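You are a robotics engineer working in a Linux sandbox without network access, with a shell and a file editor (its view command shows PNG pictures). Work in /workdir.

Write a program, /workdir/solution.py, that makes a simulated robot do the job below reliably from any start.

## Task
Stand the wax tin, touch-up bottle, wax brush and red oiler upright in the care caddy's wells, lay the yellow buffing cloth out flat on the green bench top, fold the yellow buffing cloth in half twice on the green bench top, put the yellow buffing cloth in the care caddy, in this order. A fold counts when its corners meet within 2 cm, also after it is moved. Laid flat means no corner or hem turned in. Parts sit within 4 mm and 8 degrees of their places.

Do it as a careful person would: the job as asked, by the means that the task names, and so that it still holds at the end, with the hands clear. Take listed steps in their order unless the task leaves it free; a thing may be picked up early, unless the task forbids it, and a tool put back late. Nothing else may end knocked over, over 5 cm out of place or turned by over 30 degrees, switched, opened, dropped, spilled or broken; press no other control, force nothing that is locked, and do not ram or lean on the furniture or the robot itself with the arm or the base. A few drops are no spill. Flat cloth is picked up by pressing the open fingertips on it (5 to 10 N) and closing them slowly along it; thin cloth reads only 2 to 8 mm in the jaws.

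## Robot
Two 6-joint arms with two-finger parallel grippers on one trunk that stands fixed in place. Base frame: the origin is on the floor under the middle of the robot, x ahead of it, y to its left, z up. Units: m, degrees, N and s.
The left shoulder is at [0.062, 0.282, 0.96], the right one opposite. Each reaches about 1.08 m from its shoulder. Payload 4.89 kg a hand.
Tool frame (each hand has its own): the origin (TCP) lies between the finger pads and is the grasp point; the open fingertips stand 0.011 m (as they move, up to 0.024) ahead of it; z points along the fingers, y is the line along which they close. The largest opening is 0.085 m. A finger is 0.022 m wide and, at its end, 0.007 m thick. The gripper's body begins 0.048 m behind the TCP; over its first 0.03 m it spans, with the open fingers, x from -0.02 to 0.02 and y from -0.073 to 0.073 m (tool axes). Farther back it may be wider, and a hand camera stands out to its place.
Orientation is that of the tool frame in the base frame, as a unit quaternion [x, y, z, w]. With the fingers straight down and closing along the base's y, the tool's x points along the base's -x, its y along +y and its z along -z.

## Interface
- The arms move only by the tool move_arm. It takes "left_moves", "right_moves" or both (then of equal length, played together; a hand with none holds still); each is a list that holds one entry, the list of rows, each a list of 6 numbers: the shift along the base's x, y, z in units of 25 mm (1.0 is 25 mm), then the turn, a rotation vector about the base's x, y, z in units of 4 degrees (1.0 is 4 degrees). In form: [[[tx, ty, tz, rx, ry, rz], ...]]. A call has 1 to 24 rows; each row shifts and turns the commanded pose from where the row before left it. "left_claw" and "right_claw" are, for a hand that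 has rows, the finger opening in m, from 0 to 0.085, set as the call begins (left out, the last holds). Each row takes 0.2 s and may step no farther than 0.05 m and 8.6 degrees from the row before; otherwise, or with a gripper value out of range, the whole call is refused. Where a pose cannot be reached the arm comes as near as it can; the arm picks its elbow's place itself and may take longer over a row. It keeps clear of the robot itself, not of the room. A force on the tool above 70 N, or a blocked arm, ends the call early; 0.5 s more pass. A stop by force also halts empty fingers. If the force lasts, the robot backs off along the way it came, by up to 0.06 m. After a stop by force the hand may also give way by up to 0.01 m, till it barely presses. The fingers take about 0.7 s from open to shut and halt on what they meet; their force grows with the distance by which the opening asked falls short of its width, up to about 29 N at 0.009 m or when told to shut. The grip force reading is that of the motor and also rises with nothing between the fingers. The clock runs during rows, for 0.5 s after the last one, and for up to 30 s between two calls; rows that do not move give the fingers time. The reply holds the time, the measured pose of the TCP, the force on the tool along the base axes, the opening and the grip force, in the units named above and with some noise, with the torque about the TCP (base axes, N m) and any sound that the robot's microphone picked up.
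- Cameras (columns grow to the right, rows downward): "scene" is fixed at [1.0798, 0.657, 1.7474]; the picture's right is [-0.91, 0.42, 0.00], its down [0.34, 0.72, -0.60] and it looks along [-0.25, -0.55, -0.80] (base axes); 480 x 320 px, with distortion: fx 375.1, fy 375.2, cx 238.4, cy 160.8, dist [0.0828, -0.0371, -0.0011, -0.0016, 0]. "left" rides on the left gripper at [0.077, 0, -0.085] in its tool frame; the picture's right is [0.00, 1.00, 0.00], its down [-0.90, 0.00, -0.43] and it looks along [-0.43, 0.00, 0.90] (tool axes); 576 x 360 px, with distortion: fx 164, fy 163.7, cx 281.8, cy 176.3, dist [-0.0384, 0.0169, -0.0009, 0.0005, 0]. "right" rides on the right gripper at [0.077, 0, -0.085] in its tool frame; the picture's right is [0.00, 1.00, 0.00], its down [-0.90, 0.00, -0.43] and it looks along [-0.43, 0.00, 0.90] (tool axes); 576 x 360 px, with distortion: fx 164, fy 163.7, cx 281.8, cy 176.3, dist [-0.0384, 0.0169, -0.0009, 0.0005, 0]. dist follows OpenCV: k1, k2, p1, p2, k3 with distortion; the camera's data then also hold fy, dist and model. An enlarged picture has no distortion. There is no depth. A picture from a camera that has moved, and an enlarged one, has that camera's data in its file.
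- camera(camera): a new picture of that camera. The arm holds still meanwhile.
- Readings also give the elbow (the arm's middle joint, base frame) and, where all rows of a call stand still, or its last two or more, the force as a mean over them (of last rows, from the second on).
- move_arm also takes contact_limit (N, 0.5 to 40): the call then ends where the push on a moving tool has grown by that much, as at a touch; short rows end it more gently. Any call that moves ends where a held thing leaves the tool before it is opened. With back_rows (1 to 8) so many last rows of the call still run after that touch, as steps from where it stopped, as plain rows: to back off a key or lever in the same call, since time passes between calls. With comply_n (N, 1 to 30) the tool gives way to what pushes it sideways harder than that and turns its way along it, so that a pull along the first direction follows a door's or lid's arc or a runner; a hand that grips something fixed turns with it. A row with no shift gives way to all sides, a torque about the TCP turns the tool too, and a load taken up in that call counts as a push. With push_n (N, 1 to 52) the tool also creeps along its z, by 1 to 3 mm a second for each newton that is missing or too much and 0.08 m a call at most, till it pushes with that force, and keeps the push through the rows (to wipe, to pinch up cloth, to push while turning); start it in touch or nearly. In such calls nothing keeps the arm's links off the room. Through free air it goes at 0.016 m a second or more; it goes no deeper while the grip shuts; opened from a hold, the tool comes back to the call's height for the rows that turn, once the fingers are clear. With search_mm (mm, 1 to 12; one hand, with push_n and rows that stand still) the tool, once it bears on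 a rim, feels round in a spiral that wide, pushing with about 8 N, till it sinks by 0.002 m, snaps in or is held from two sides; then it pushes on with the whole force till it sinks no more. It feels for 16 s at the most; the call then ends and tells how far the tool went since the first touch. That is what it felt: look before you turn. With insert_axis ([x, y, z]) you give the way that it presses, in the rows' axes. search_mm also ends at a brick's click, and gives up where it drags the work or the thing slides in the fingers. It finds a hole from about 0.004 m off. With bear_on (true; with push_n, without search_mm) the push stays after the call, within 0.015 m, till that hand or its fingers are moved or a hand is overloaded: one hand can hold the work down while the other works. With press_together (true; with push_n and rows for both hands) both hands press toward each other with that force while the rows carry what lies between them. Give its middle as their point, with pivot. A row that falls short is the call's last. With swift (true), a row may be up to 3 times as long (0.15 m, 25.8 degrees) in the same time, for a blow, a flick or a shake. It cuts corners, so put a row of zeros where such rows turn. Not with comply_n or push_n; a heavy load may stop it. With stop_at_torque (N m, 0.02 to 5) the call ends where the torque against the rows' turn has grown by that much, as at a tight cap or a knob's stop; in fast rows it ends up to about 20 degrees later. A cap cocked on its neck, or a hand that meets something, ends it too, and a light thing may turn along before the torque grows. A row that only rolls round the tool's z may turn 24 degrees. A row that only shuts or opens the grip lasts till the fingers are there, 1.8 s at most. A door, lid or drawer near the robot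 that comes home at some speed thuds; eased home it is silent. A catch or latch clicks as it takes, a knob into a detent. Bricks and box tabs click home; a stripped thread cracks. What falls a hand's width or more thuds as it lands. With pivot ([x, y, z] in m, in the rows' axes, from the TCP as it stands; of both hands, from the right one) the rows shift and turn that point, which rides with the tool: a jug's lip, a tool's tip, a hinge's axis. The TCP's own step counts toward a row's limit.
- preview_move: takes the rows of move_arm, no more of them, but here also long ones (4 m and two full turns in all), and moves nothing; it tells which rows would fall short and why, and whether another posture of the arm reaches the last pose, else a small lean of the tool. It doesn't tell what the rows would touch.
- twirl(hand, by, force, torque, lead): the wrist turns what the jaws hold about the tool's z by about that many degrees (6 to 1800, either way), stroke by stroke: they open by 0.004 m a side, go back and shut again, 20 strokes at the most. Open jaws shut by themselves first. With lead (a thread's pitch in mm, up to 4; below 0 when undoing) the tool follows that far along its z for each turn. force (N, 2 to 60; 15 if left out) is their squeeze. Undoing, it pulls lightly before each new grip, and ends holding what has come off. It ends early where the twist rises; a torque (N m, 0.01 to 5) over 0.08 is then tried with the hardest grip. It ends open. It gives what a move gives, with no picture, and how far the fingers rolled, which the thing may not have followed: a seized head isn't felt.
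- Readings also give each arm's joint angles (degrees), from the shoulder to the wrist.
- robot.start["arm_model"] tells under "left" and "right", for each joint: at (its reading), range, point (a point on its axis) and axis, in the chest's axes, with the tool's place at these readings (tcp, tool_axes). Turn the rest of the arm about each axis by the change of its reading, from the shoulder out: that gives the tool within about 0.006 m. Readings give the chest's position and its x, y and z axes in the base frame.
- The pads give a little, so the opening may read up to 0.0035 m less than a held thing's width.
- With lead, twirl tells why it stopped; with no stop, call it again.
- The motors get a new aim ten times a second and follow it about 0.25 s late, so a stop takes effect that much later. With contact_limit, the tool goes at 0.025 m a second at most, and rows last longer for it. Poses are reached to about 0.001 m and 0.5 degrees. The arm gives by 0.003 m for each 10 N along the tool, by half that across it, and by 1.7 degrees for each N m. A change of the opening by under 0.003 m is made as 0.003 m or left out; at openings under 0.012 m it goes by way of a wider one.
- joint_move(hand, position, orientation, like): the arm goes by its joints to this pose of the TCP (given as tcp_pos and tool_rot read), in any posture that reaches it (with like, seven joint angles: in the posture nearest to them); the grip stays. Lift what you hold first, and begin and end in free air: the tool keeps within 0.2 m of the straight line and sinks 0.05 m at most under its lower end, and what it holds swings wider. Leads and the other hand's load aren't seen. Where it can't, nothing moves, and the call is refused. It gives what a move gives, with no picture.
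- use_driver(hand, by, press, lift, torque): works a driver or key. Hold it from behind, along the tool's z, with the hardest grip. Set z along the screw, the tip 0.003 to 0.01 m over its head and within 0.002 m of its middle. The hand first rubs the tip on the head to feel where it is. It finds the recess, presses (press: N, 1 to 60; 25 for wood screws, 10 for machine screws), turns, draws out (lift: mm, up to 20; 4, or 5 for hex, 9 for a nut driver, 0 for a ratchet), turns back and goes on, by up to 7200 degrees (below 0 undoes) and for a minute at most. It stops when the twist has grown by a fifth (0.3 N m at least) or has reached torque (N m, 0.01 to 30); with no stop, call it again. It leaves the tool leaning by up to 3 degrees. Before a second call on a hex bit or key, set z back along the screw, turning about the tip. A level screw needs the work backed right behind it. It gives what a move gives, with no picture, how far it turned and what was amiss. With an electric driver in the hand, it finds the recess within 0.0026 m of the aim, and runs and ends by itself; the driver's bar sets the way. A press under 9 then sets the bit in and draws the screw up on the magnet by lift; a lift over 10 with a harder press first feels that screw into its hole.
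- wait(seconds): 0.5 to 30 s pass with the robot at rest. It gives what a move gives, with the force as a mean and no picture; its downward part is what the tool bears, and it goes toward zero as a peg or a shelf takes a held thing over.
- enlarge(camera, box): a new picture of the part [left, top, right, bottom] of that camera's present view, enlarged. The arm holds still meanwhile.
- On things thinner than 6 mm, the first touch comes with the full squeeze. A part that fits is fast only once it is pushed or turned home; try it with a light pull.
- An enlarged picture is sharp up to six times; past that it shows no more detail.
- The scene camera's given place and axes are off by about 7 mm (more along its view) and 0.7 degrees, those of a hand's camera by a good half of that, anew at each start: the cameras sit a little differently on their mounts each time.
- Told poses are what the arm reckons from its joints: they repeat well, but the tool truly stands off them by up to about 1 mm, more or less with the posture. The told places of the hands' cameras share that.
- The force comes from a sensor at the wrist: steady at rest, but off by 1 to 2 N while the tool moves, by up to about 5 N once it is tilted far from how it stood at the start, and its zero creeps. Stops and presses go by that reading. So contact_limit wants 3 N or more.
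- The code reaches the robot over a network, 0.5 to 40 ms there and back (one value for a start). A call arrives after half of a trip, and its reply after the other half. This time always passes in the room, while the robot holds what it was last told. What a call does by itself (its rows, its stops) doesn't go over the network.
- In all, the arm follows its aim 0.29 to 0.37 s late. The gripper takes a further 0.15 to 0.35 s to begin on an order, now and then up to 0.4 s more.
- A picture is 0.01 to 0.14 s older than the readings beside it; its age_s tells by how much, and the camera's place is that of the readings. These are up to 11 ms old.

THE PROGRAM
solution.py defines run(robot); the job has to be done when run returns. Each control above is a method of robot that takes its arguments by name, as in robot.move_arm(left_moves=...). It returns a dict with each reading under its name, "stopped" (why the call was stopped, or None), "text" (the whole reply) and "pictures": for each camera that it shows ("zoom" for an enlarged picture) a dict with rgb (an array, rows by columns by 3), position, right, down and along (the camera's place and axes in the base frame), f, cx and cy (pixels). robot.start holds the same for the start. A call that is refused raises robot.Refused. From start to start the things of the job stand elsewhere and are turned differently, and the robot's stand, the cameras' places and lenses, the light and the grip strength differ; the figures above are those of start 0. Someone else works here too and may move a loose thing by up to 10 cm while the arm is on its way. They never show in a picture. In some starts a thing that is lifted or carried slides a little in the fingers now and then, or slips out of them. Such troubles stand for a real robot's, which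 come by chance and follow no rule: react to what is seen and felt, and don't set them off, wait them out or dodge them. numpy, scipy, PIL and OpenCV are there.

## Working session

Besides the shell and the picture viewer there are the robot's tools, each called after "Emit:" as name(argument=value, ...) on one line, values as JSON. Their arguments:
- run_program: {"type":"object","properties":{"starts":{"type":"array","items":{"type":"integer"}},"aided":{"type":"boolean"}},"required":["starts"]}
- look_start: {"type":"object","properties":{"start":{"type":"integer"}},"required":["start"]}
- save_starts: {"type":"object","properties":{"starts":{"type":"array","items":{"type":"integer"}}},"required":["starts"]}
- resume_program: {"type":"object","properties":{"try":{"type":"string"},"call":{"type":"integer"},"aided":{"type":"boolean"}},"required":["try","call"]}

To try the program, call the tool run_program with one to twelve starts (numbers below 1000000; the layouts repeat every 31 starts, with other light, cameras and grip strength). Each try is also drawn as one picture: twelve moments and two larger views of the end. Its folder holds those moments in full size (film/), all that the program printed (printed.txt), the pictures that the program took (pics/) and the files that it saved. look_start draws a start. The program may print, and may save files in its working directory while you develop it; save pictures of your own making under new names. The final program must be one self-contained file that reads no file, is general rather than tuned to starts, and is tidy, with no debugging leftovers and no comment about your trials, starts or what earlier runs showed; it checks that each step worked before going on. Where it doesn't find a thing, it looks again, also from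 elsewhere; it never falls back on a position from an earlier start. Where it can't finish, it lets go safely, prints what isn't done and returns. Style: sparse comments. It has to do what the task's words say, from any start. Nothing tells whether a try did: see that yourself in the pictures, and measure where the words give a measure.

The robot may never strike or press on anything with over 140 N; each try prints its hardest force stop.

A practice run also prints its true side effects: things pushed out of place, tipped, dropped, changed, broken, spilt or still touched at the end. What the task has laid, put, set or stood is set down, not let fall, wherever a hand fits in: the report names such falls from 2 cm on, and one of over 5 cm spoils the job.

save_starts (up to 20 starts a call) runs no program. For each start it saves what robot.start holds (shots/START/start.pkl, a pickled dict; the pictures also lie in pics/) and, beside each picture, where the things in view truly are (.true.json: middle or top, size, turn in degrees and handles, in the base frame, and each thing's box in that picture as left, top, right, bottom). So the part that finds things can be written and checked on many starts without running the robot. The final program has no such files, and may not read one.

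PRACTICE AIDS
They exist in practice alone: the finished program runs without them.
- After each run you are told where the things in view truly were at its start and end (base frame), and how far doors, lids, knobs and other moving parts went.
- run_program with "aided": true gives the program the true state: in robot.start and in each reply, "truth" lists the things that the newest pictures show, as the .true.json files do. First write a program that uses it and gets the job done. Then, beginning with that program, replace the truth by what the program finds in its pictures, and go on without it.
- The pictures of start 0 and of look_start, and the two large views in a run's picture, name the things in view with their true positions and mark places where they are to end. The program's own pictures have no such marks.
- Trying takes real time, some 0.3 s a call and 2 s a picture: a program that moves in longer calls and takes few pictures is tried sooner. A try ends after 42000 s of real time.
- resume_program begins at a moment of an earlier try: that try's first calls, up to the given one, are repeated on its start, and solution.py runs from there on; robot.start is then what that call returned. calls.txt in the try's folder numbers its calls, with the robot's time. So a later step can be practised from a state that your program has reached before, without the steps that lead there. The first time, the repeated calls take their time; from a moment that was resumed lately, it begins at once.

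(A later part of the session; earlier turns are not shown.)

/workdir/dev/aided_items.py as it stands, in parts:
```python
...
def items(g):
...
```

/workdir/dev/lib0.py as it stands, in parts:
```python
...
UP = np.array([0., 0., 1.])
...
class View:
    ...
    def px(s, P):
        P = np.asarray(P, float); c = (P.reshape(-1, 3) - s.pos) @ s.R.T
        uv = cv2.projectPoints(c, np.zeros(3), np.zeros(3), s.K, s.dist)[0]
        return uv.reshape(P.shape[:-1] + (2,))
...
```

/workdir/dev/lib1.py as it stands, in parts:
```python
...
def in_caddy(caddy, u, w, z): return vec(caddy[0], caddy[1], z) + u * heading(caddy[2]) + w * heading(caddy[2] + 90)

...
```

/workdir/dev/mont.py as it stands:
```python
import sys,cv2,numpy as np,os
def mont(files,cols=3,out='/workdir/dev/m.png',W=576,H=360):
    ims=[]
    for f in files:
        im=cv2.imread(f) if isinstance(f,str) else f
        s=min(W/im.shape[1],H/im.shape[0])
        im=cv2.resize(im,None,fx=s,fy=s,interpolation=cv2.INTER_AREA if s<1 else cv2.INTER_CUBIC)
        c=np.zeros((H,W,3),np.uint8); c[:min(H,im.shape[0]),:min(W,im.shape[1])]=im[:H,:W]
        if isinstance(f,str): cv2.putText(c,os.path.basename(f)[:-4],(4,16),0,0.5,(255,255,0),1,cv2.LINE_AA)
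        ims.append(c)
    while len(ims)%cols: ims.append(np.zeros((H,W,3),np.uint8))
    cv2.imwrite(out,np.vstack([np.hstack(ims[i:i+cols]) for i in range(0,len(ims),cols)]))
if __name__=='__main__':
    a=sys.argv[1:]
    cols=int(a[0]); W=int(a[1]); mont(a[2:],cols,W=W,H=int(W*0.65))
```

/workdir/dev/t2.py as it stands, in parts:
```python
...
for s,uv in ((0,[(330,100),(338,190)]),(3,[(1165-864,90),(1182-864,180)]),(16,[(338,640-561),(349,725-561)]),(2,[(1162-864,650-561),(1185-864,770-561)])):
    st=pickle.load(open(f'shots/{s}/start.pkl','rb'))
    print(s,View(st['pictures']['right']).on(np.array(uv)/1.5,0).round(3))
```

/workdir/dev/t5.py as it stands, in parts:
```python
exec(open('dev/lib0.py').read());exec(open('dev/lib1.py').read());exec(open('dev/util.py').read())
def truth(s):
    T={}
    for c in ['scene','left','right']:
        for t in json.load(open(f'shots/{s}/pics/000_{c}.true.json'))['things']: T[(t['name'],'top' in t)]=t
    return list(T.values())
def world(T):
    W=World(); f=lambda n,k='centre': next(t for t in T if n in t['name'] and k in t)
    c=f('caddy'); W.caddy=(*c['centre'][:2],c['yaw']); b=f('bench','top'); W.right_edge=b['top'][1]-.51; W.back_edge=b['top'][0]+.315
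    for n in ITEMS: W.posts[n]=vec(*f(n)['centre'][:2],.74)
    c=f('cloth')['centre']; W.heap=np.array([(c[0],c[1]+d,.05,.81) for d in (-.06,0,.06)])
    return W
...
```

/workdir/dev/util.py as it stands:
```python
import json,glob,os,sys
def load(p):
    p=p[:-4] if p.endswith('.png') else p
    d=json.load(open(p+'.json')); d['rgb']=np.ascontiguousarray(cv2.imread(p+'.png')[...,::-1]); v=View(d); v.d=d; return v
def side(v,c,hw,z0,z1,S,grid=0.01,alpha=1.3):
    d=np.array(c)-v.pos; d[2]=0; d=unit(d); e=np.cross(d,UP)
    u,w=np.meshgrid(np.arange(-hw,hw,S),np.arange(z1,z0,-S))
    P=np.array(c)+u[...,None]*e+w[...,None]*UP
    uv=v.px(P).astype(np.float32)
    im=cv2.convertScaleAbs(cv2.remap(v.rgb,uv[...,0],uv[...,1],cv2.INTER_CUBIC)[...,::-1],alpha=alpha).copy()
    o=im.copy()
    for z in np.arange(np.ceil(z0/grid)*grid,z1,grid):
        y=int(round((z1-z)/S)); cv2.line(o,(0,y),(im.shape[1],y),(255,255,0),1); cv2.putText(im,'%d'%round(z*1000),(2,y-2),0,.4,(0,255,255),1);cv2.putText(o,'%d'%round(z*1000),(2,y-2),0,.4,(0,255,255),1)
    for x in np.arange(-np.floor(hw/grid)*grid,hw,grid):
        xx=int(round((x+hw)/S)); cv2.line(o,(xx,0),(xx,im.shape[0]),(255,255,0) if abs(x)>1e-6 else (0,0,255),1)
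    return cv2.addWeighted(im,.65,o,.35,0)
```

Emit:
run_program(starts=[0,3,5,6,10,20,22,30], aided=true)

```text
start 0: the program crashed; ended at 116 s after 66 calls; force stops 0; side effects: ck cloth is still touched; picture: runs/007_start0/film.png
truly, at the start (base frame, m): care caddy middle [0.886, -0.219, 0.753], turned 78.0 degrees; small wax tin middle [0.764, -0.012, 0.76], turned 125.0 degrees; touch-up bottle middle [0.763, 0.406, 0.783], turned -152.0 degrees; wax brush middle [0.685, 0.385, 0.782], turned -161.0 degrees; red oiler middle [0.689, 0.136, 0.782], turned -166.0 degrees; yellow buffing cloth middle [0.849, 0.241, 0.761], its own corners [[0.796, 0.24, 0.741], [0.845, 0.138, 0.742], [0.79, 0.226, 0.768], [0.847, 0.356, 0.741]], 17% lying open; green bench top top [0.92, -0.025, 0.74], turned -90.0 degrees; care caddy top [0.923, -0.227, 0.746], turned 78.0 degrees; model drawer middle [0.704, 0.645, 0.765], turned -93.0 degrees
truly, at the end (base frame, m): care caddy middle [0.886, -0.219, 0.753], turned 78.0 degrees; small wax tin middle [0.763, -0.269, 0.766], turned 124.0 degrees; touch-up bottle middle [0.777, -0.203, 0.789], turned -153.0 degrees; wax brush middle [0.787, -0.151, 0.788], turned 69.0 degrees; red oiler middle [0.797, -0.107, 0.788], turned -166.0 degrees; yellow buffing cloth middle [0.781, 0.367, 0.752], its own corners [[0.751, 0.252, 0.755], [0.786, 0.245, 0.741], [0.722, 0.451, 0.741], [0.744, 0.411, 0.743]], 29% lying open; green bench top top [0.92, -0.025, 0.74], turned -90.0 degrees; care caddy top [0.923, -0.227, 0.746], turned 78.0 degrees; model drawer middle [0.704, 0.645, 0.765], turned -93.0 degrees; bed slat middle [0.89, 0.588, 0.753], turned -90.0 degrees; model drawer middle [0.704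, 0.775, 0.765], turned -88.0 degrees; bed slat middle [0.89, 0.629, 0.753], turned -90.0 degrees; bed slat middle [0.89, 0.67, 0.753], turned -90.0 degrees; bed slat middle [0.89, 0.711, 0.753], turned -90.0 degrees; slat rest middle [0.89, 0.69, 0.745], turned -90.0 degrees; bed slat middle [0.89, 0.752, 0.753], turned -90.0 degrees
Traceback (most recent call last):
  File "solution.py", line 275, in run
    c,k,drop=e_trail(g,h,0,vec(X,Ym-s*.12,1.19),vec(X,Ym+s*.15,1))
             ~~~~~~~^^^^^^^^^^^^^^^^^^^^^^^^^^^^^^^^^^^^^^^^^^^^^^
  File "solution.py", line 255, in e_trail
    g.go({h:[tips_at(h,tips(g,h)+UP*.1,yaw,False),tips_at(h,top,yaw,False)]},speed=.24,rest=3); g.show('hang')
                                                  ~~~~~~~^^^^^^^^^^^^^^^^^
  File "solution.py", line 243, in tips_at
    raise RuntimeError('unreachable %s %s'%(h,P))
RuntimeError: unreachable right [0.745 0.395 1.19 ]

start 3: the program ran to its end; ended at 163 s after 91 calls; force stops 0; side effects: none; picture: runs/007_start3/film.png
truly, at the start (base frame, m): care caddy middle [0.815, -0.25, 0.753], turned -145.0 degrees; small wax tin middle [0.67, 0.159, 0.76], turned -170.0 degrees; touch-up bottle middle [0.708, 0.278, 0.783], turned 1.0 degrees; wax brush middle [0.761, 0.132, 0.782], turned 140.0 degrees; red oiler middle [0.625, -0.032, 0.782], turned -84.0 degrees; yellow buffing cloth middle [0.904, 0.194, 0.765], its own corners [[0.852, 0.199, 0.741], [0.899, 0.082, 0.743], [0.844, 0.18, 0.766], [0.879, 0.253, 0.741]], 16% lying open; green bench top top [0.92, -0.125, 0.74], turned -90.0 degrees; care caddy top [0.793, -0.219, 0.746], turned -145.0 degrees; model drawer middle [0.704, 0.545, 0.765], turned -93.0 degrees
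truly, at the end (base frame, m): care caddy middle [0.815, -0.25, 0.753], turned -145.0 degrees; small wax tin middle [0.941, -0.297, 0.766], turned -170.0 degrees; touch-up bottle middle [0.885, -0.336, 0.789], turned -18.0 degrees; wax brush middle [0.84, -0.365, 0.788], turned 139.0 degrees; red oiler middle [0.804, -0.391, 0.788], turned -84.0 degrees; yellow buffing cloth middle [0.764, -0.022, 0.758], its own corners [[0.742, -0.061, 0.741], [0.638, -0.076, 0.745], [0.891, 0.01, 0.741], [0.793, 0.055, 0.741]], 28% lying open; green bench top top [0.92, -0.125, 0.74], turned -90.0 degrees; care caddy top [0.793, -0.219, 0.746], turned -145.0 degrees; model drawer middle [0.704, 0.545, 0.765], turned -93.0 degrees; bed slat middle [0.89, 0.488, 0.753], turned -90.0 degrees; bed slat middle [0.89, 0.529, 0.753], turned -90.0 degrees; bed slat middle [0.89, 0.57, 0.753], turned -90.0 degrees

start 5: the program ran to its end; ended at 134 s after 77 calls; force stops 0; side effects: none; picture: runs/007_start5/film.png
truly, at the start (base frame, m): care caddy middle [0.835, -0.256, 0.753], turned 152.0 degrees; small wax tin middle [0.703, 0.012, 0.76], turned -43.0 degrees; touch-up bottle middle [0.707, 0.132, 0.783], turned -105.0 degrees; wax brush middle [0.822, -0.011, 0.782], turned -139.0 degrees; red oiler middle [0.649, 0.114, 0.782], turned -96.0 degrees; yellow buffing cloth middle [0.925, 0.228, 0.765], its own corners [[0.864, 0.237, 0.741], [0.91, 0.132, 0.741], [0.86, 0.193, 0.768], [0.96, 0.331, 0.741]], 16% lying open; green bench top top [0.92, -0.125, 0.74], turned -90.0 degrees; care caddy top [0.853, -0.223, 0.746], turned 152.0 degrees
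truly, at the end (base frame, m): care caddy middle [0.831, -0.259, 0.753], turned 151.0 degrees; small wax tin middle [0.844, -0.392, 0.766], turned -44.0 degrees; touch-up bottle middle [0.784, -0.359, 0.789], turned -105.0 degrees; wax brush middle [0.737, -0.333, 0.788], turned -139.0 degrees; red oiler middle [0.697, -0.311, 0.788], turned -95.0 degrees; yellow buffing cloth middle [0.69, 0.213, 0.745], its own corners [[0.825, 0.202, 0.741], [0.629, -0.009, 0.741], [0.791, 0.211, 0.741], [0.649, 0.412, 0.742]], 56% lying open; green bench top top [0.92, -0.125, 0.74], turned -90.0 degrees; care caddy top [0.849, -0.226, 0.746], turned 151.0 degrees; model drawer middle [0.704, 0.545, 0.765], turned -93.0 degrees; bed slat middle [0.89, 0.488, 0.753], turned -90.0 degrees; bed slat middle [0.89, 0.529, 0.753], turned -90.0 degrees; bed slat middle [0.89, 0.57, 0.753], turned -90.0 degrees

start 6: the program ran to its end; ended at 109 s after 66 calls; force stops 0; side effects: none; picture: runs/007_start6/film.png
truly, at the start (base frame, m): care caddy middle [0.856, -0.24, 0.753], turned 152.0 degrees; small wax tin middle [0.75, 0.026, 0.76], turned -52.0 degrees; touch-up bottle middle [0.649, -0.04, 0.783], turned 78.0 degrees; wax brush middle [0.717, 0.256, 0.782], turned 127.0 degrees; red oiler middle [0.712, 0.106, 0.782], turned -29.0 degrees; yellow buffing cloth middle [0.918, 0.22, 0.761], its own corners [[0.855, 0.235, 0.741], [0.872, 0.13, 0.741], [0.864, 0.193, 0.782], [0.98, 0.361, 0.741]], 18% lying open; green bench top top [0.92, -0.125, 0.74], turned -90.0 degrees; care caddy top [0.873, -0.206, 0.746], turned 152.0 degrees; model drawer middle [0.704, 0.545, 0.765], turned -93.0 degrees
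truly, at the end (base frame, m): care caddy middle [0.855, -0.24, 0.753], turned 152.0 degrees; small wax tin middle [0.869, -0.373, 0.766], turned -52.0 degrees; touch-up bottle middle [0.81, -0.341, 0.789], turned 80.0 degrees; wax brush middle [0.764, -0.316, 0.788], turned 81.0 degrees; red oiler middle [0.723, -0.294, 0.788], turned -36.0 degrees; yellow buffing cloth middle [0.696, 0.149, 0.745], its own corners [[0.804, 0.134, 0.741], [0.654, -0.064, 0.743], [0.873, 0.163, 0.741], [0.655, 0.358, 0.741]], 54% lying open; green bench top top [0.92, -0.125, 0.74], turned -90.0 degrees; care caddy top [0.873, -0.206, 0.746], turned 152.0 degrees; model drawer middle [0.704, 0.545, 0.765], turned -93.0 degrees; bed slat middle [0.89, 0.488, 0.753], turned -90.0 degrees; bed slat middle [0.89, 0.529, 0.753], turned -90.0 degrees; bed slat middle [0.89, 0.57, 0.753], turned -90.0 degrees

start 10: the program ran to its end; ended at 149 s after 88 calls; force stops 0; side effects: none; picture: runs/007_start10/film.png
truly, at the start (base frame, m): care caddy middle [0.831, -0.372, 0.753], turned -36.0 degrees; small wax tin middle [0.846, 0.018, 0.76], turned -49.0 degrees; touch-up bottle middle [0.757, 0.028, 0.783], turned -37.0 degrees; wax brush middle [0.759, 0.363, 0.782], turned -8.0 degrees; red oiler middle [0.767, 0.174, 0.782], turned -37.0 degrees; yellow buffing cloth middle [0.907, 0.193, 0.765], its own corners [[0.851, 0.197, 0.741], [0.902, 0.104, 0.741], [0.864, 0.191, 0.786], [0.911, 0.332, 0.745]], 17% lying open; green bench top top [0.92, -0.125, 0.74], turned -90.0 degrees; care caddy top [0.808, -0.402, 0.746], turned -36.0 degrees; model drawer middle [0.704, 0.545, 0.765], turned -93.0 degrees
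truly, at the end (base frame, m): care caddy middle [0.831, -0.372, 0.753], turned -36.0 degrees; small wax tin middle [0.835, -0.239, 0.766], turned -52.0 degrees; touch-up bottle middle [0.889, -0.279, 0.789], turned -37.0 degrees; wax brush middle [0.93, -0.309, 0.788], turned -8.0 degrees; red oiler middle [0.97, -0.336, 0.788], turned -87.0 degrees; yellow buffing cloth middle [0.702, 0.187, 0.745], its own corners [[0.818, 0.16, 0.741], [0.625, -0.028, 0.741], [0.877, 0.179, 0.741], [0.656, 0.402, 0.743]], 54% lying open; green bench top top [0.92, -0.125, 0.74], turned -90.0 degrees; care caddy top [0.808, -0.402, 0.746], turned -36.0 degrees; model drawer middle [0.704, 0.545, 0.765], turned -93.0 degrees; bed slat middle [0.89, 0.488, 0.753], turned -90.0 degrees; bed slat middle [0.89, 0.529, 0.753], turned -90.0 degrees; bed slat middle [0.89, 0.57, 0.753], turned -90.0 degrees

start 20: the program ran to its end; ended at 109 s after 67 calls; force stops 0; side effects: none; picture: runs/007_start20/film.png
truly, at the start (base frame, m): care caddy middle [0.916, -0.217, 0.753], turned 143.0 degrees; small wax tin middle [0.741, 0.021, 0.76], turned 6.0 degrees; touch-up bottle middle [0.685, 0.181, 0.783], turned 95.0 degrees; wax brush middle [0.779, 0.101, 0.782], turned -126.0 degrees; red oiler middle [0.678, 0.296, 0.782], turned 26.0 degrees; yellow buffing cloth middle [0.826, 0.278, 0.764], its own corners [[0.756, 0.277, 0.741], [0.798, 0.184, 0.741], [0.761, 0.255, 0.766], [0.907, 0.399, 0.742]], 17% lying open; green bench top top [0.92, -0.075, 0.74], turned -90.0 degrees; care caddy top [0.939, -0.186, 0.746], turned 143.0 degrees
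truly, at the end (base frame, m): care caddy middle [0.916, -0.217, 0.753], turned 143.0 degrees; small wax tin middle [0.909, -0.349, 0.766], turned 5.0 degrees; touch-up bottle middle [0.856, -0.309, 0.789], turned 93.0 degrees; wax brush middle [0.814, -0.277, 0.788], turned -146.0 degrees; red oiler middle [0.777, -0.25, 0.788], turned -34.0 degrees; yellow buffing cloth middle [0.79, 0.381, 0.752], its own corners [[0.705, 0.323, 0.758], [0.782, 0.224, 0.741], [0.871, 0.366, 0.743], [0.676, 0.447, 0.765]], 33% lying open; green bench top top [0.92, -0.075, 0.74], turned -90.0 degrees; care caddy top [0.939, -0.186, 0.746], turned 143.0 degrees; model drawer middle [0.704, 0.595, 0.765], turned -93.0 degrees; bed slat middle [0.89, 0.538, 0.753], turned -90.0 degrees; bed slat middle [0.89, 0.579, 0.753], turned -90.0 degrees; bed slat middle [0.89, 0.62, 0.753], turned -90.0 degrees

start 22: the program ran to its end; ended at 168 s after 105 calls; force stops 1, the hardest at 84 N; side effects: none; picture: runs/007_start22/film.png
truly, at the start (base frame, m): care caddy middle [0.93, -0.376, 0.753], turned 9.0 degrees; small wax tin middle [0.853, -0.122, 0.76], turned -27.0 degrees; touch-up bottle middle [0.657, -0.01, 0.783], turned -74.0 degrees; wax brush middle [0.786, -0.008, 0.782], turned -133.0 degrees; red oiler middle [0.798, 0.095, 0.782], turned 92.0 degrees; yellow buffing cloth middle [0.879, 0.166, 0.761], its own corners [[0.815, 0.143, 0.741], [0.896, 0.077, 0.741], [0.837, 0.112, 0.781], [0.906, 0.279, 0.741]], 19% lying open; green bench top top [0.92, -0.125, 0.74], turned -90.0 degrees; care caddy top [0.937, -0.413, 0.746], turned 9.0 degrees
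truly, at the end (base frame, m): care caddy middle [0.93, -0.376, 0.753], turned 9.0 degrees; small wax tin middle [0.84, -0.279, 0.766], turned -27.0 degrees; touch-up bottle middle [0.905, -0.269, 0.789], turned -73.0 degrees; wax brush middle [0.957, -0.26, 0.788], turned -142.0 degrees; red oiler middle [1.003, -0.253, 0.788], turned 92.0 degrees; yellow buffing cloth middle [0.756, 0.337, 0.757], its own corners [[0.834, 0.435, 0.742], [0.774, 0.168, 0.744], [0.758, 0.39, 0.741], [0.667, 0.393, 0.747]], 26% lying open; green bench top top [0.92, -0.125, 0.74], turned -90.0 degrees; care caddy top [0.937, -0.413, 0.746], turned 9.0 degrees; model drawer middle [0.704, 0.546, 0.765], turned -93.0 degrees; bed slat middle [0.89, 0.488, 0.753], turned -90.0 degrees; bed slat middle [0.89, 0.529, 0.753], turned -90.0 degrees; bed slat middle [0.89, 0.57, 0.753], turned -90.0 degrees

start 30: the program ran to its end; ended at 146 s after 91 calls; force stops 0; side effects: none; picture: runs/007_start30/film.png
truly, at the start (base frame, m): care caddy middle [0.829, -0.332, 0.753], turned -29.0 degrees; small wax tin middle [0.846, -0.087, 0.76], turned 117.0 degrees; touch-up bottle middle [0.795, 0.013, 0.783], turned 115.0 degrees; wax brush middle [0.709, 0.055, 0.782], turned 119.0 degrees; red oiler middle [0.771, 0.176, 0.782], turned 118.0 degrees; yellow buffing cloth middle [0.887, 0.212, 0.758], its own corners [[0.822, 0.218, 0.741], [0.869, 0.118, 0.741], [0.891, 0.209, 0.777], [0.896, 0.335, 0.76]], 22% lying open; green bench top top [0.92, -0.125, 0.74], turned -90.0 degrees; care caddy top [0.81, -0.365, 0.746], turned -29.0 degrees; model drawer middle [0.704, 0.545, 0.765], turned -93.0 degrees
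truly, at the end (base frame, m): care caddy middle [0.829, -0.332, 0.753], turned -29.0 degrees; small wax tin middle [0.817, -0.199, 0.766], turned 116.0 degrees; touch-up bottle middle [0.875, -0.232, 0.789], turned 115.0 degrees; wax brush middle [0.922, -0.257, 0.788], turned 119.0 degrees; red oiler middle [0.962, -0.279, 0.788], turned 68.0 degrees; yellow buffing cloth middle [0.703, 0.14, 0.745], its own corners [[0.81, 0.165, 0.741], [0.648, -0.065, 0.753], [0.885, 0.152, 0.741], [0.635, 0.353, 0.741]], 57% lying open; green bench top top [0.92, -0.125, 0.74], turned -90.0 degrees; care caddy top [0.81, -0.365, 0.746], turned -29.0 degrees; model drawer middle [0.704, 0.545, 0.765], turned -93.0 degrees; bed slat middle [0.89, 0.488, 0.753], turned -90.0 degrees; bed slat middle [0.89, 0.529, 0.753], turned -90.0 degrees; bed slat middle [0.89, 0.57, 0.753], turned -90.0 degrees
```

```bash
cd /workdir; ls runs/007_start0; for d in runs/007_*; do echo == $d; sed -n '/ITEMS DONE/,$p' $d/log.txt | grep -v "touch$" | grep -E "drop|real|!|stretch" | sed -E 's/ g=[0-9.]+//g' | cut -c1-220;  grep cloth $d/log.txt | tail -3 | cut -c1-130; done
```

```text
calls.txt
film
film.png
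log.txt
pics
printed.txt
solution.py
== runs/007_start0
ITEMS DONE real 82.81293487548828 51
   drop 0.343
   cloth [[0.796, 0.24, 0.741], [0.845, 0.138, 0.742], [0.79, 0.226, 0.768], [0.847, 0.356, 0.741]] 0.17 top 0.802 {'centre': [0.8
   cloth [[0.741, 0.11, 0.878], [0.796, 0.133, 0.843], [0.744, 0.179, 1.055], [0.744, 0.124, 1.111]] 0.1 top 1.209 {'centre': [0.7
   cloth [[0.743, 0.243, 0.743], [0.785, 0.237, 0.741], [0.737, 0.47, 0.807], [0.741, 0.397, 0.857]] 0.2 top 0.953 {'centre': [0.7
== runs/007_start10
ITEMS DONE real 81.50616359710693 50
   drop 0.394
   drop 0.417
[77] t=137.3 stretch 0.190 l:[0.825, 0.3647, 1.0236] F=[-0.4, -0.6, 0.3] w=0.0021 r:[0.8237, -0.0154, 1.0231] F=[1.4, 1.0, 0.5] w=0.0028
[78] t=138.6 stretch 0.200 l:[0.8246, 0.375, 1.0235] F=[-1.0, -1.4, 0.2] w=0.0021 r:[0.8226, -0.0256, 1.0241] F=[0.8, 1.8, 0.1] w=0.0028
[79] t=139.9 stretch 0.205 l:[0.8259, 0.3799, 1.0236] F=[-0.5, -2.4, -0.3] w=0.0021 r:[0.8249, -0.03, 1.0239] F=[1.5, 3.4, 0.7] w=0.0028
real 281.5468337535858
   cloth [[0.792, 0.169, 0.805], [0.806, -0.031, 0.998], [0.861, 0.189, 0.803], [0.837, 0.396, 1.008]] 0.28 top 1.017 {'centre': [
   cloth [[0.818, 0.158, 0.741], [0.635, -0.026, 0.757], [0.875, 0.174, 0.741], [0.666, 0.392, 0.769]] 0.51 top 0.777 {'centre': [
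   cloth [[0.818, 0.16, 0.741], [0.625, -0.028, 0.741], [0.877, 0.179, 0.741], [0.656, 0.402, 0.743]] 0.54 top 0.768 {'centre': [0
== runs/007_start20
ITEMS DONE real 62.799338817596436 40
   drop 0.418
[55] t=96.7 stretch 0.190 l:[0.8249, 0.4153, 1.0241] F=[0.3, 0.0, -0.4] w=0.0019 r:[0.8217, 0.0335, 1.0233] F=[0.3, 0.4, 0.0] w=0.0
[56] t=97.9 stretch 0.200 l:[0.8246, 0.4249, 1.024] F=[0.3, -0.5, -0.1] w=0.0019 r:[0.8226, 0.0239, 1.0235] F=[0.3, -0.1, -0.3] w=0.0
[57] t=99.2 stretch 0.205 l:[0.8251, 0.4302, 1.023] F=[-0.2, -0.2, -0.1] w=0.0019 r:[0.821, 0.0192, 1.0237] F=[0.7, -0.1, -0.7] w=0.0
[58] t=100.5 stretch 0.210 l:[0.8253, 0.4352, 1.024] F=[0.0, 0.0, -0.4] w=0.0019 r:[0.8229, 0.0142, 1.0234] F=[-0.2, 0.2, 0.1] w=0.0
real 199.56475639343262
   cloth [[0.721, 0.319, 0.742], [0.783, 0.224, 0.741], [0.855, 0.355, 0.745], [0.841, 0.445, 0.999]] 0.22 top 1.014 {'centre': [0
   cloth [[0.705, 0.323, 0.758], [0.782, 0.224, 0.741], [0.871, 0.365, 0.743], [0.67, 0.441, 0.758]] 0.33 top 0.792 {'centre': [0.
   cloth [[0.705, 0.323, 0.758], [0.782, 0.224, 0.741], [0.871, 0.366, 0.743], [0.676, 0.447, 0.765]] 0.33 top 0.79 {'centre': [0.
== runs/007_start22
ITEMS DONE real 61.39004969596863 40
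   drop 0.352
   ! move_arm stopped in row 3 (right hand): the held thing left the tool; the commanded pose is now the measured one
   drop 0.083
   ! move_arm stops so far: 1, the hardest at 84 N | stopped in row 16 (right hand): the force on the tool passed its limit at 84 N (the readings are from after the stop); the commanded pose is now the measured one
   ! move_arm stops so far: 1, the hardest at 84 N
   ! move_arm stops so far: 1, the hardest at 84 N
   ! move_arm stops so far: 1, the hardest at 84 N
   ! move_arm stops so far: 1, the hardest at 84 N
   ! move_arm stops so far: 1, the hardest at 84 N
   ! move_arm stops so far: 1, the hardest at 84 N
   drop 0.284
   ! move_arm stops so far: 1, the hardest at 84 N
   ! move_arm stops so far: 1, the hardest at 84 N
   ! move_arm stops so far: 1, the hardest at 84 N
   ! move_arm stops so far: 1, the hardest at 84 N
   ! move_arm stops so far: 1, the hardest at 84 N
   ! move_arm stops so far: 1, the hardest at 84 N
   ! move_arm stops so far: 1, the hardest at 84 N
   drop 0.393
   ! move_arm stops so far: 1, the hardest at 84 N
   ! move_arm stops so far: 1, the hardest at 84 N
   ! move_arm stops so far: 1, the hardest at 84 N
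   ! move_arm stops so far: 1, the hardest at 84 N
   ! move_arm stops so far: 1, the hardest at 84 N
   ! move_arm stops so far: 1, the hardest at 84 N
   ! move_arm stops so far: 1, the hardest at 84 N
   ! move_arm stops so far: 1, the hardest at 84 N
[93] t=155.3 stretch 0.190 l:[0.8249, 0.3651, 1.0237] F=[-1.0, 0.0, 0.2] w=0.0024 r:[0.8242, -0.0151, 1.0221] F=[-0.7, 0.0, 0.1] w=0.05
   ! move_arm stops so far: 1, the hardest at 84 N
[94] t=156.5 stretch 0.200 l:[0.8247, 0.3746, 1.0234] F=[-0.5, 0.1, 0.2] w=0.0024 r:[0.8233, -0.0253, 1.0241] F=[-0.7, 0.5, 0.2] w=0.05
   ! move_arm stops so far: 1, the hardest at 84 N
[95] t=157.8 stretch 0.205 l:[0.8252, 0.3797, 1.0235] F=[0.3, 0.5, -0.4] w=0.0024 r:[0.8239, -0.0306, 1.0234] F=[-0.5, 0.3, 0.5] w=0.05
   ! move_arm stops so far: 1, the hardest at 84 N
[96] t=159.0 stretch 0.210 l:[0.8252, 0.386, 1.0243] F=[0.0, 0.6, -0.1] w=0.0024 r:[0.8247, -0.0351, 1.0246] F=[0.1, 0.1, 0.3] w=0.05
   ! move_arm stops so far: 1, the hardest at 84 N
   ! move_arm stops so far: 1, the hardest at 84 N
   ! move_arm stops so far: 1, the hardest at 84 N
   ! move_arm stops so far: 1, the hardest at 84 N
real 418.54996824264526
   cloth [[0.842, 0.435, 0.743], [0.767, 0.163, 0.743], [0.758, 0.377, 0.775], [0.834, 0.399, 0.992]] 0.15 top 1.027 {'centre': [0
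   cloth [[0.834, 0.435, 0.742], [0.774, 0.168, 0.744], [0.758, 0.389, 0.741], [0.665, 0.394, 0.753]] 0.26 top 0.805 {'centre': [0
   cloth [[0.834, 0.435, 0.742], [0.774, 0.168, 0.744], [0.758, 0.39, 0.741], [0.667, 0.393, 0.747]] 0.26 top 0.803 {'centre': [0.
== runs/007_start3
ITEMS DONE real 68.25771689414978 40
   drop 0.263
   drop 0.383
   drop 0.447
[79] t=150.3 stretch 0.190 l:[0.8257, 0.3646, 1.0235] F=[-0.1, 0.4, 0.8] w=0.0 r:[0.8231, -0.0154, 1.024] F=[0.1, -0.1, 0.0] w=0.0031
[80] t=151.6 stretch 0.200 l:[0.8246, 0.375, 1.0232] F=[-0.5, -0.1, 0.3] w=0.0 r:[0.8239, -0.0254, 1.0233] F=[0.1, -0.2, 0.0] w=0.0031
[81] t=152.9 stretch 0.205 l:[0.8247, 0.3801, 1.0244] F=[-0.9, -0.3, 0.7] w=0.0 r:[0.8241, -0.0305, 1.0235] F=[-0.1, 0.0, -0.3] w=0.0031
[82] t=154.1 stretch 0.210 l:[0.8257, 0.3854, 1.0234] F=[-0.9, -0.3, 0.5] w=0.0 r:[0.8239, -0.0352, 1.0237] F=[0.1, -0.4, -0.4] w=0.0031
real 394.2527480125427
   cloth [[0.76, -0.039, 0.858], [0.824, -0.037, 0.999], [0.895, 0.008, 0.741], [0.825, 0.054, 0.741]] 0.12 top 1.019 {'centre': [
   cloth [[0.741, -0.061, 0.741], [0.653, -0.032, 0.758], [0.891, 0.01, 0.741], [0.792, 0.055, 0.741]] 0.26 top 0.8 {'centre': [0.
   cloth [[0.742, -0.061, 0.741], [0.638, -0.076, 0.745], [0.891, 0.01, 0.741], [0.793, 0.055, 0.741]] 0.28 top 0.799 {'centre': [
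== runs/007_start30
ITEMS DONE real 58.507006883621216 40
   drop 0.361
   drop 0.383
   drop 0.443
[79] t=133.0 stretch 0.190 l:[0.8259, 0.3646, 1.0231] F=[-0.2, 0.2, -0.3] w=0.0019 r:[0.8231, -0.0158, 1.0236] F=[0.7, 0.2, -1.1] w=0.0031
[80] t=134.3 stretch 0.200 l:[0.8246, 0.3745, 1.0237] F=[0.7, -0.7, -0.5] w=0.0019 r:[0.8237, -0.0253, 1.0232] F=[0.4, 0.2, -0.6] w=0.0031
[81] t=135.7 stretch 0.205 l:[0.825, 0.3801, 1.0235] F=[0.3, -0.1, -1.3] w=0.0019 r:[0.8247, -0.0297, 1.0242] F=[-0.4, 2.3, -0.7] w=0.0031
[82] t=137.0 stretch 0.210 l:[0.8255, 0.3856, 1.0236] F=[0.7, -1.9, -0.6] w=0.0019 r:[0.8239, -0.0356, 1.0236] F=[0.1, 2.2, -0.1] w=0.0031
real 348.8025960922241
   cloth [[0.785, 0.163, 0.808], [0.82, -0.035, 1.022], [0.887, 0.16, 0.812], [0.827, 0.386, 0.999]] 0.39 top 1.022 {'centre': [0.
   cloth [[0.81, 0.169, 0.741], [0.651, -0.029, 0.782], [0.884, 0.158, 0.741], [0.657, 0.38, 0.76]] 0.57 top 0.782 {'centre': [0.7
   cloth [[0.81, 0.165, 0.741], [0.648, -0.065, 0.753], [0.885, 0.152, 0.741], [0.635, 0.353, 0.741]] 0.57 top 0.766 {'centre': [0
== runs/007_start5
ITEMS DONE real 72.11793327331543 41
   drop 0.337
   drop 0.424
[68] t=125.5 stretch 0.190 l:[0.8245, 0.3644, 1.0242] F=[-0.1, -4.1, -0.3] w=0.0021 r:[0.8231, -0.0152, 1.0237] F=[-0.1, 4.0, 0.5] w=0.0025
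real 283.0321924686432
   cloth [[0.869, 0.205, 0.819], [0.821, -0.015, 0.998], [0.788, 0.209, 0.815], [0.809, 0.38, 0.947]] 0.35 top 1.02 {'centre': [0.
   cloth [[0.825, 0.202, 0.741], [0.652, -0.01, 0.758], [0.79, 0.211, 0.741], [0.648, 0.412, 0.742]] 0.54 top 0.78 {'centre': [0.6
   cloth [[0.825, 0.202, 0.741], [0.629, -0.009, 0.741], [0.791, 0.211, 0.741], [0.649, 0.412, 0.742]] 0.56 top 0.769 {'centre': [
== runs/007_start6
ITEMS DONE real 72.87243676185608 41
   drop 0.415
[56] t=99.8 stretch 0.190 l:[0.8252, 0.3651, 1.0239] F=[-0.2, -0.9, 0.2] w=0.002 r:[0.8235, -0.0158, 1.0242] F=[-0.3, 2.0, -0.2] w=0.0016
[57] t=101.0 stretch 0.200 l:[0.8249, 0.3743, 1.0228] F=[-0.5, -3.3, 0.1] w=0.002 r:[0.8228, -0.0245, 1.024] F=[0.5, 4.2, 0.2] w=0.0016
real 183.0356650352478
   cloth [[0.796, 0.149, 0.815], [0.814, -0.06, 0.971], [0.876, 0.174, 0.803], [0.828, 0.374, 1.014]] 0.25 top 1.014 {'centre': [0
   cloth [[0.803, 0.139, 0.741], [0.659, -0.061, 0.746], [0.871, 0.165, 0.741], [0.659, 0.37, 0.774]] 0.5 top 0.774 {'centre': [0.
   cloth [[0.804, 0.134, 0.741], [0.654, -0.064, 0.743], [0.873, 0.163, 0.741], [0.655, 0.358, 0.741]] 0.54 top 0.767 {'centre': [
```

```bash
cd /workdir && python3 dev/mont.py 4 480 $(for s in 5 6 10 30; do ls runs/007_start$s/pics/*zoom.png | tail -4; done); grep -n -B6 -A3 "held thing" runs/007_start22/log.txt | cut -c1-200;  grep -n -B2 -A2 "passed its" runs/007_start22/log.txt | cut -c1-200; grep -h pinch runs/007_start{3,20}/log.txt | cut -c1-200
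```

```text
21-   cloth [[0.68, 0.072, 0.891], [0.796, 0.089, 0.835], [0.707, 0.016, 0.993], [0.75, 0.097, 1.137]] 0.14 top 1.197 {'centre': [0.737, 0.054, 1.025]}
22-   drop 0.352
23-[46] t=82.8 trail l:[0.7449, 0.325, 0.9654] F=[-0.3, 0.0, 0.1] w=0.0044 g=20.8 r:[0.5506, -0.3006, 1.0506] F=[-1.1, 0.3, 0.4] w=0.0316 g=0.1
24-   cloth [[0.672, 0.232, 0.741], [0.74, 0.159, 0.741], [0.712, 0.237, 0.77], [0.741, 0.377, 0.893]] 0.22 top 0.952 {'centre': [0.746, 0.265, 0.809]}
25-   ! move_arm stopped in row 1 (right hand): touch
26-[53] t=90.8 pinch l:[0.7449, 0.3249, 0.9653] F=[0.2, 0.5, -0.4] w=0.0044 g=21.0 r:[0.7408, 0.1711, 0.7671] F=[-0.3, 1.4, 6.9] w=0.0 g=17.3
27:   ! move_arm stopped in row 3 (right hand): the held thing left the tool; the commanded pose is now the measured one
28-[56] t=96.2 hang l:[0.6463, 0.4739, 1.0732] F=[-0.5, 0.6, 0.2] w=0.0504 g=0.1 r:[0.7396, 0.1702, 0.8475] F=[-0.6, 0.6, -0.4] w=0.0 g=17.3
29-   cloth [[0.66, 0.209, 0.741], [0.744, 0.146, 0.741], [0.71, 0.225, 0.756], [0.762, 0.385, 0.746]] 0.28 top 0.791 {'centre': [0.742, 0.278, 0.754]}
30-   drop 0.083
29-   cloth [[0.66, 0.209, 0.741], [0.744, 0.146, 0.741], [0.71, 0.225, 0.756], [0.762, 0.385, 0.746]] 0.28 top 0.791 {'centre': [0.742, 0.278, 0.754]}
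30-   drop 0.083
31:   ! move_arm stops so far: 1, the hardest at 84 N | stopped in row 16 (right hand): the force on the tool passed its limit at 84 N (the readings are from after the stop); the commanded pose is now
32-[58] t=99.9 trail l:[0.6468, 0.4728, 1.0733] F=[-1.3, 0.0, -0.2] w=0.0504 g=0.0 r:[0.7479, 0.0819, 0.7643] F=[0.0, -2.1, 3.3] w=0.0 g=16.6
33-   cloth [[0.66, 0.209, 0.741], [0.744, 0.146, 0.741], [0.71, 0.225, 0.756], [0.762, 0.385, 0.746]] 0.28 top 0.791 {'centre': [0.742, 0.278, 0.754]}
[43] t=83.1 pinch l:[0.8848, 0.2415, 0.773] F=[0.4, -2.1, 7.6] w=0.0029 g=40.0 r:[0.5498, -0.3, 1.0497] F=[0.2, -0.2, -0.3] w=0.0325 g=0.1
[53] t=102.8 pinch l:[0.7448, 0.3255, 0.8761] F=[-0.2, -0.1, 0.0] w=0.0029 g=39.4 r:[0.7232, 0.154, 0.767] F=[-1.2, -1.1, 7.8] w=0.0031 g=6.9
[65] t=125.4 pinch l:[0.7211, 0.1552, 0.7684] F=[-1.4, 0.6, 8.2] w=0.0013 g=1.1 r:[0.745, 0.025, 0.996] F=[0.3, -0.3, -0.2] w=0.0016 g=39.6
[77] t=146.9 pinch l:[0.7447, 0.3251, 1.0606] F=[-1.0, -0.7, 0.7] w=0.0 g=32.1 r:[0.7299, 0.0121, 0.7684] F=[-1.1, 0.5, 8.0] w=0.0036 g=8.4
[43] t=77.6 pinch l:[0.9003, 0.389, 0.7671] F=[-1.4, 0.1, 6.9] w=0.0022 g=29.9 r:[0.5494, -0.2996, 1.0496] F=[0.5, -0.2, 0.3] w=0.0314 g=0.1
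[53] t=93.1 pinch l:[0.7452, 0.3748, 1.032] F=[0.0, 0.2, -0.1] w=0.0019 g=29.8 r:[0.7692, 0.2282, 0.7691] F=[-0.2, -0.5, 6.7] w=0.0 g=19.8
```

View /workdir/dev/m.png

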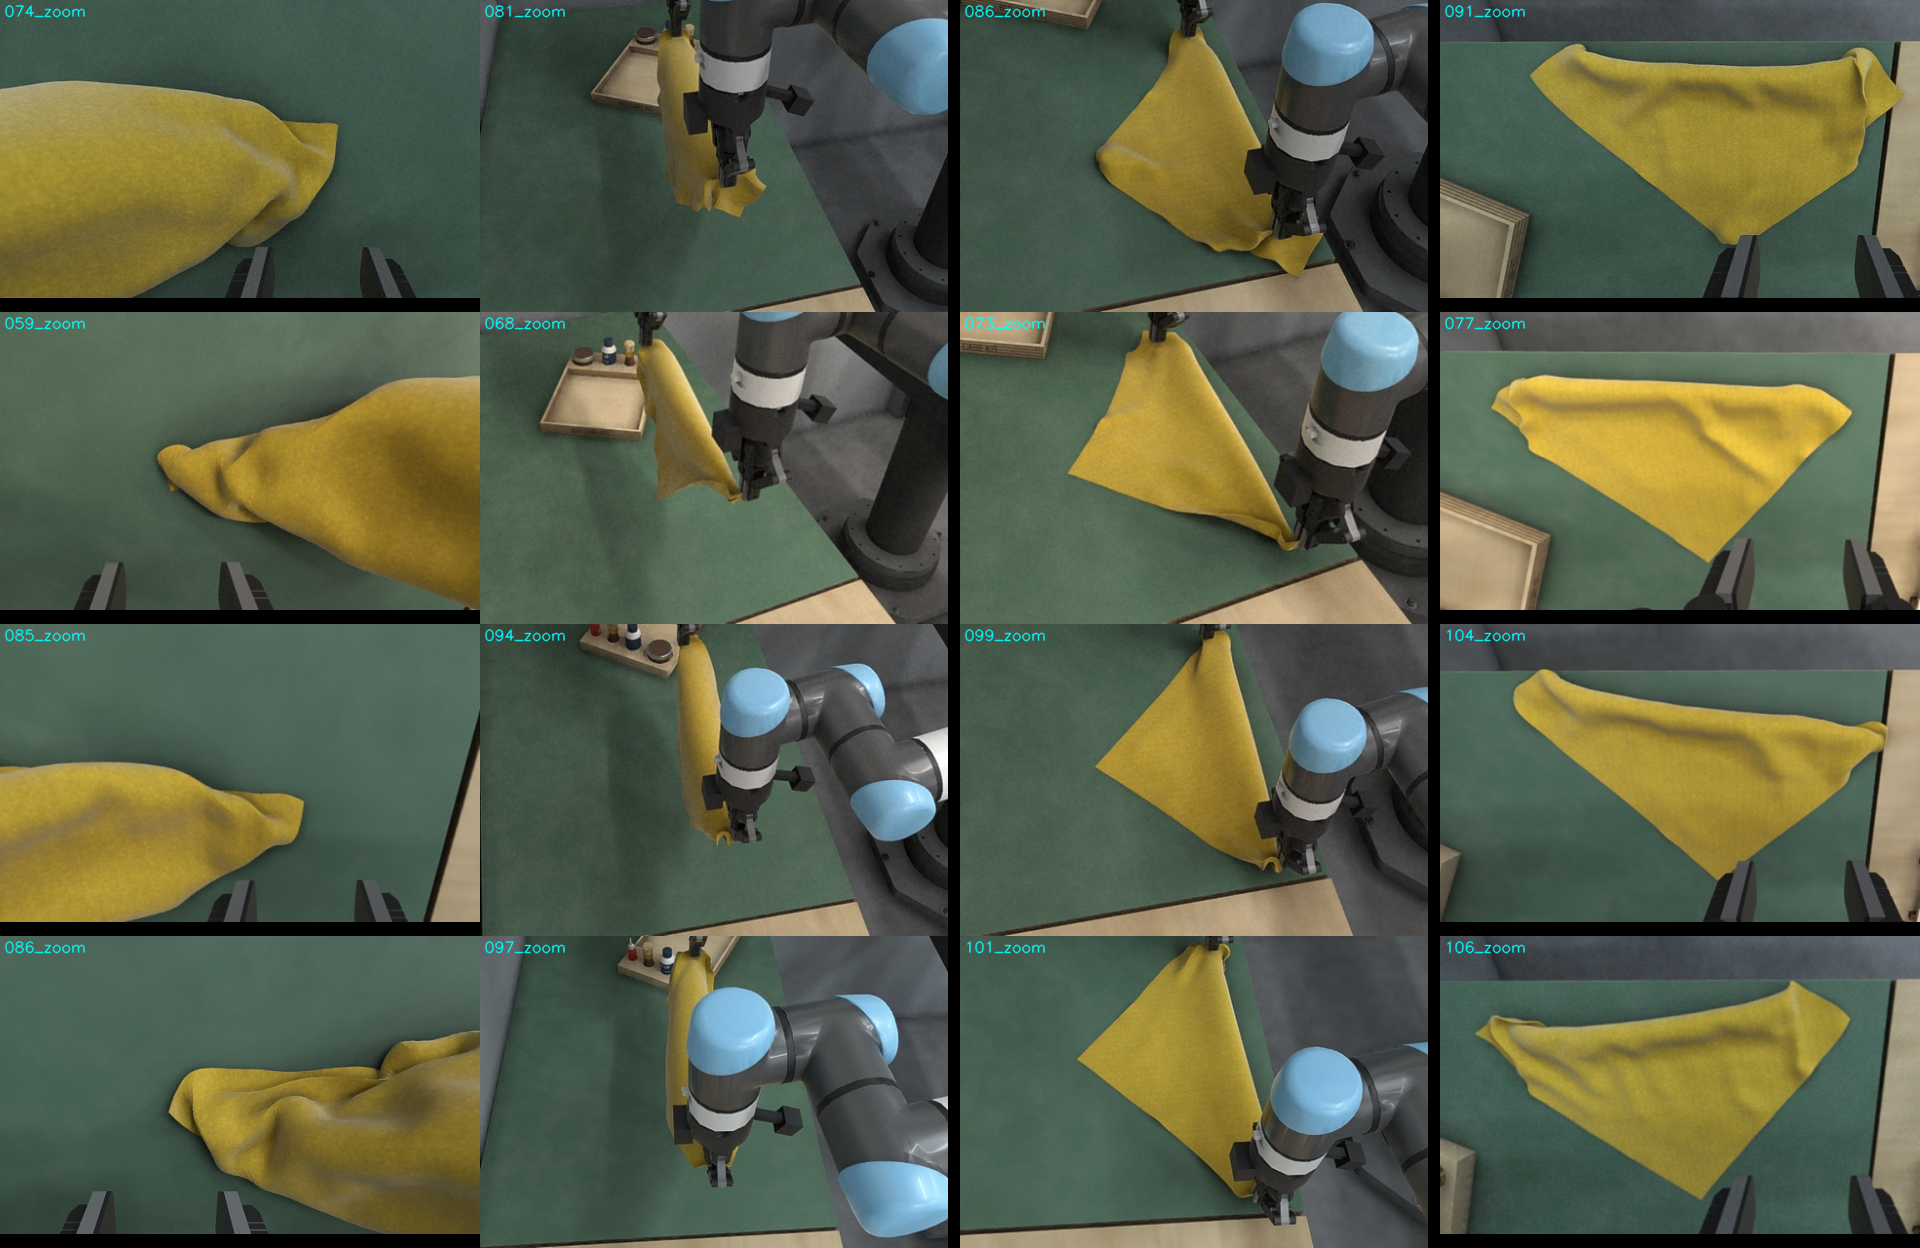

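```bash
cd /workdir
cat > dev/t6.py <<'E'
exec(open('dev/lib0.py').read());exec(open('dev/lib1.py').read());exec(open('dev/util.py').read())
from t5 import truth,world
import matplotlib; matplotlib.use('Agg'); import matplotlib.pyplot as plt
D={}
for s in range(31):
    st=pickle.load(open(f'shots/{s}/start.pkl','rb')); T=truth(s); W=world(T)
    for c in ('scene','left','right'):
        v=View(st['pictures'][c]); im=cv2.GaussianBlur(v.rgb.astype(np.float32),(0,0),.7)
        def samp(P):
            uv=np.round(v.px(np.array(P))).astype(int); ok=(uv[:,0]>0)&(uv[:,0]<im.shape[1])&(uv[:,1]>0)&(uv[:,1]<im.shape[0]-(140 if c!='scene' else 0)); uv=uv[ok]; return im[uv[:,1],uv[:,0]]
        rng=np.random.default_rng(0)
        g=samp(np.c_[rng.uniform(.67,.8,200),rng.uniform(-.5,.35,200),np.full(200,.74)])
        if len(g)<30: continue
        D.setdefault('green',[]).append(np.median(g,0))
        cl=np.array(next(t for t in T if 'cloth' in t['name'])['centre'])
        x=samp(cl+rng.uniform(-.015,.015,(20,3)))
        if len(x)>10: D.setdefault('cloth',[]).extend(x[:6])
        x=samp([in_caddy(W.caddy,u,w,.75) for u,w in rng.uniform(-.06,.06,(10,2))])
        if len(x)>5: D.setdefault('wood',[]).append(np.median(x,0))
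        for n,key,z in (('wax tin','tin',.04),('red oiler','red',.025),('wax brush','handle',.02),('wax brush','gold',.051),('wax brush','bristle',.075),('touch-up bottle','navy',.08)):
            x=samp([W.posts[n]+UP*z])
            if len(x) and c!='scene': D.setdefault(key,[]).append(x[0])
fig,ax=plt.subplots(1,2,figsize=(16,8))
for k,x in D.items():
    x=np.array(x)+4; ax[0].scatter(np.log(x[:,0]/x[:,1]),np.log(x[:,2]/x[:,1]),s=14,label=k); ax[1].scatter(np.log(x[:,0]/x[:,1]),x[:,1],s=14)
ax[0].legend(); ax[0].grid(); ax[1].grid(); plt.tight_layout(); plt.savefig('dev/m.png',dpi=80)
E
cd /workdir && PYTHONPATH=dev python3 dev/t6.py
```

```text
Traceback (most recent call last):
  File "/workdir/dev/t6.py", line 1, in <module>
    exec(open('dev/lib0.py').read());exec(open('dev/lib1.py').read());exec(open('dev/util.py').read())
    ~~~~^^^^^^^^^^^^^^^^^^^^^^^^^^^^
  File "<string>", line 1, in <module>
ModuleNotFoundError: No module named 'cv2'
```

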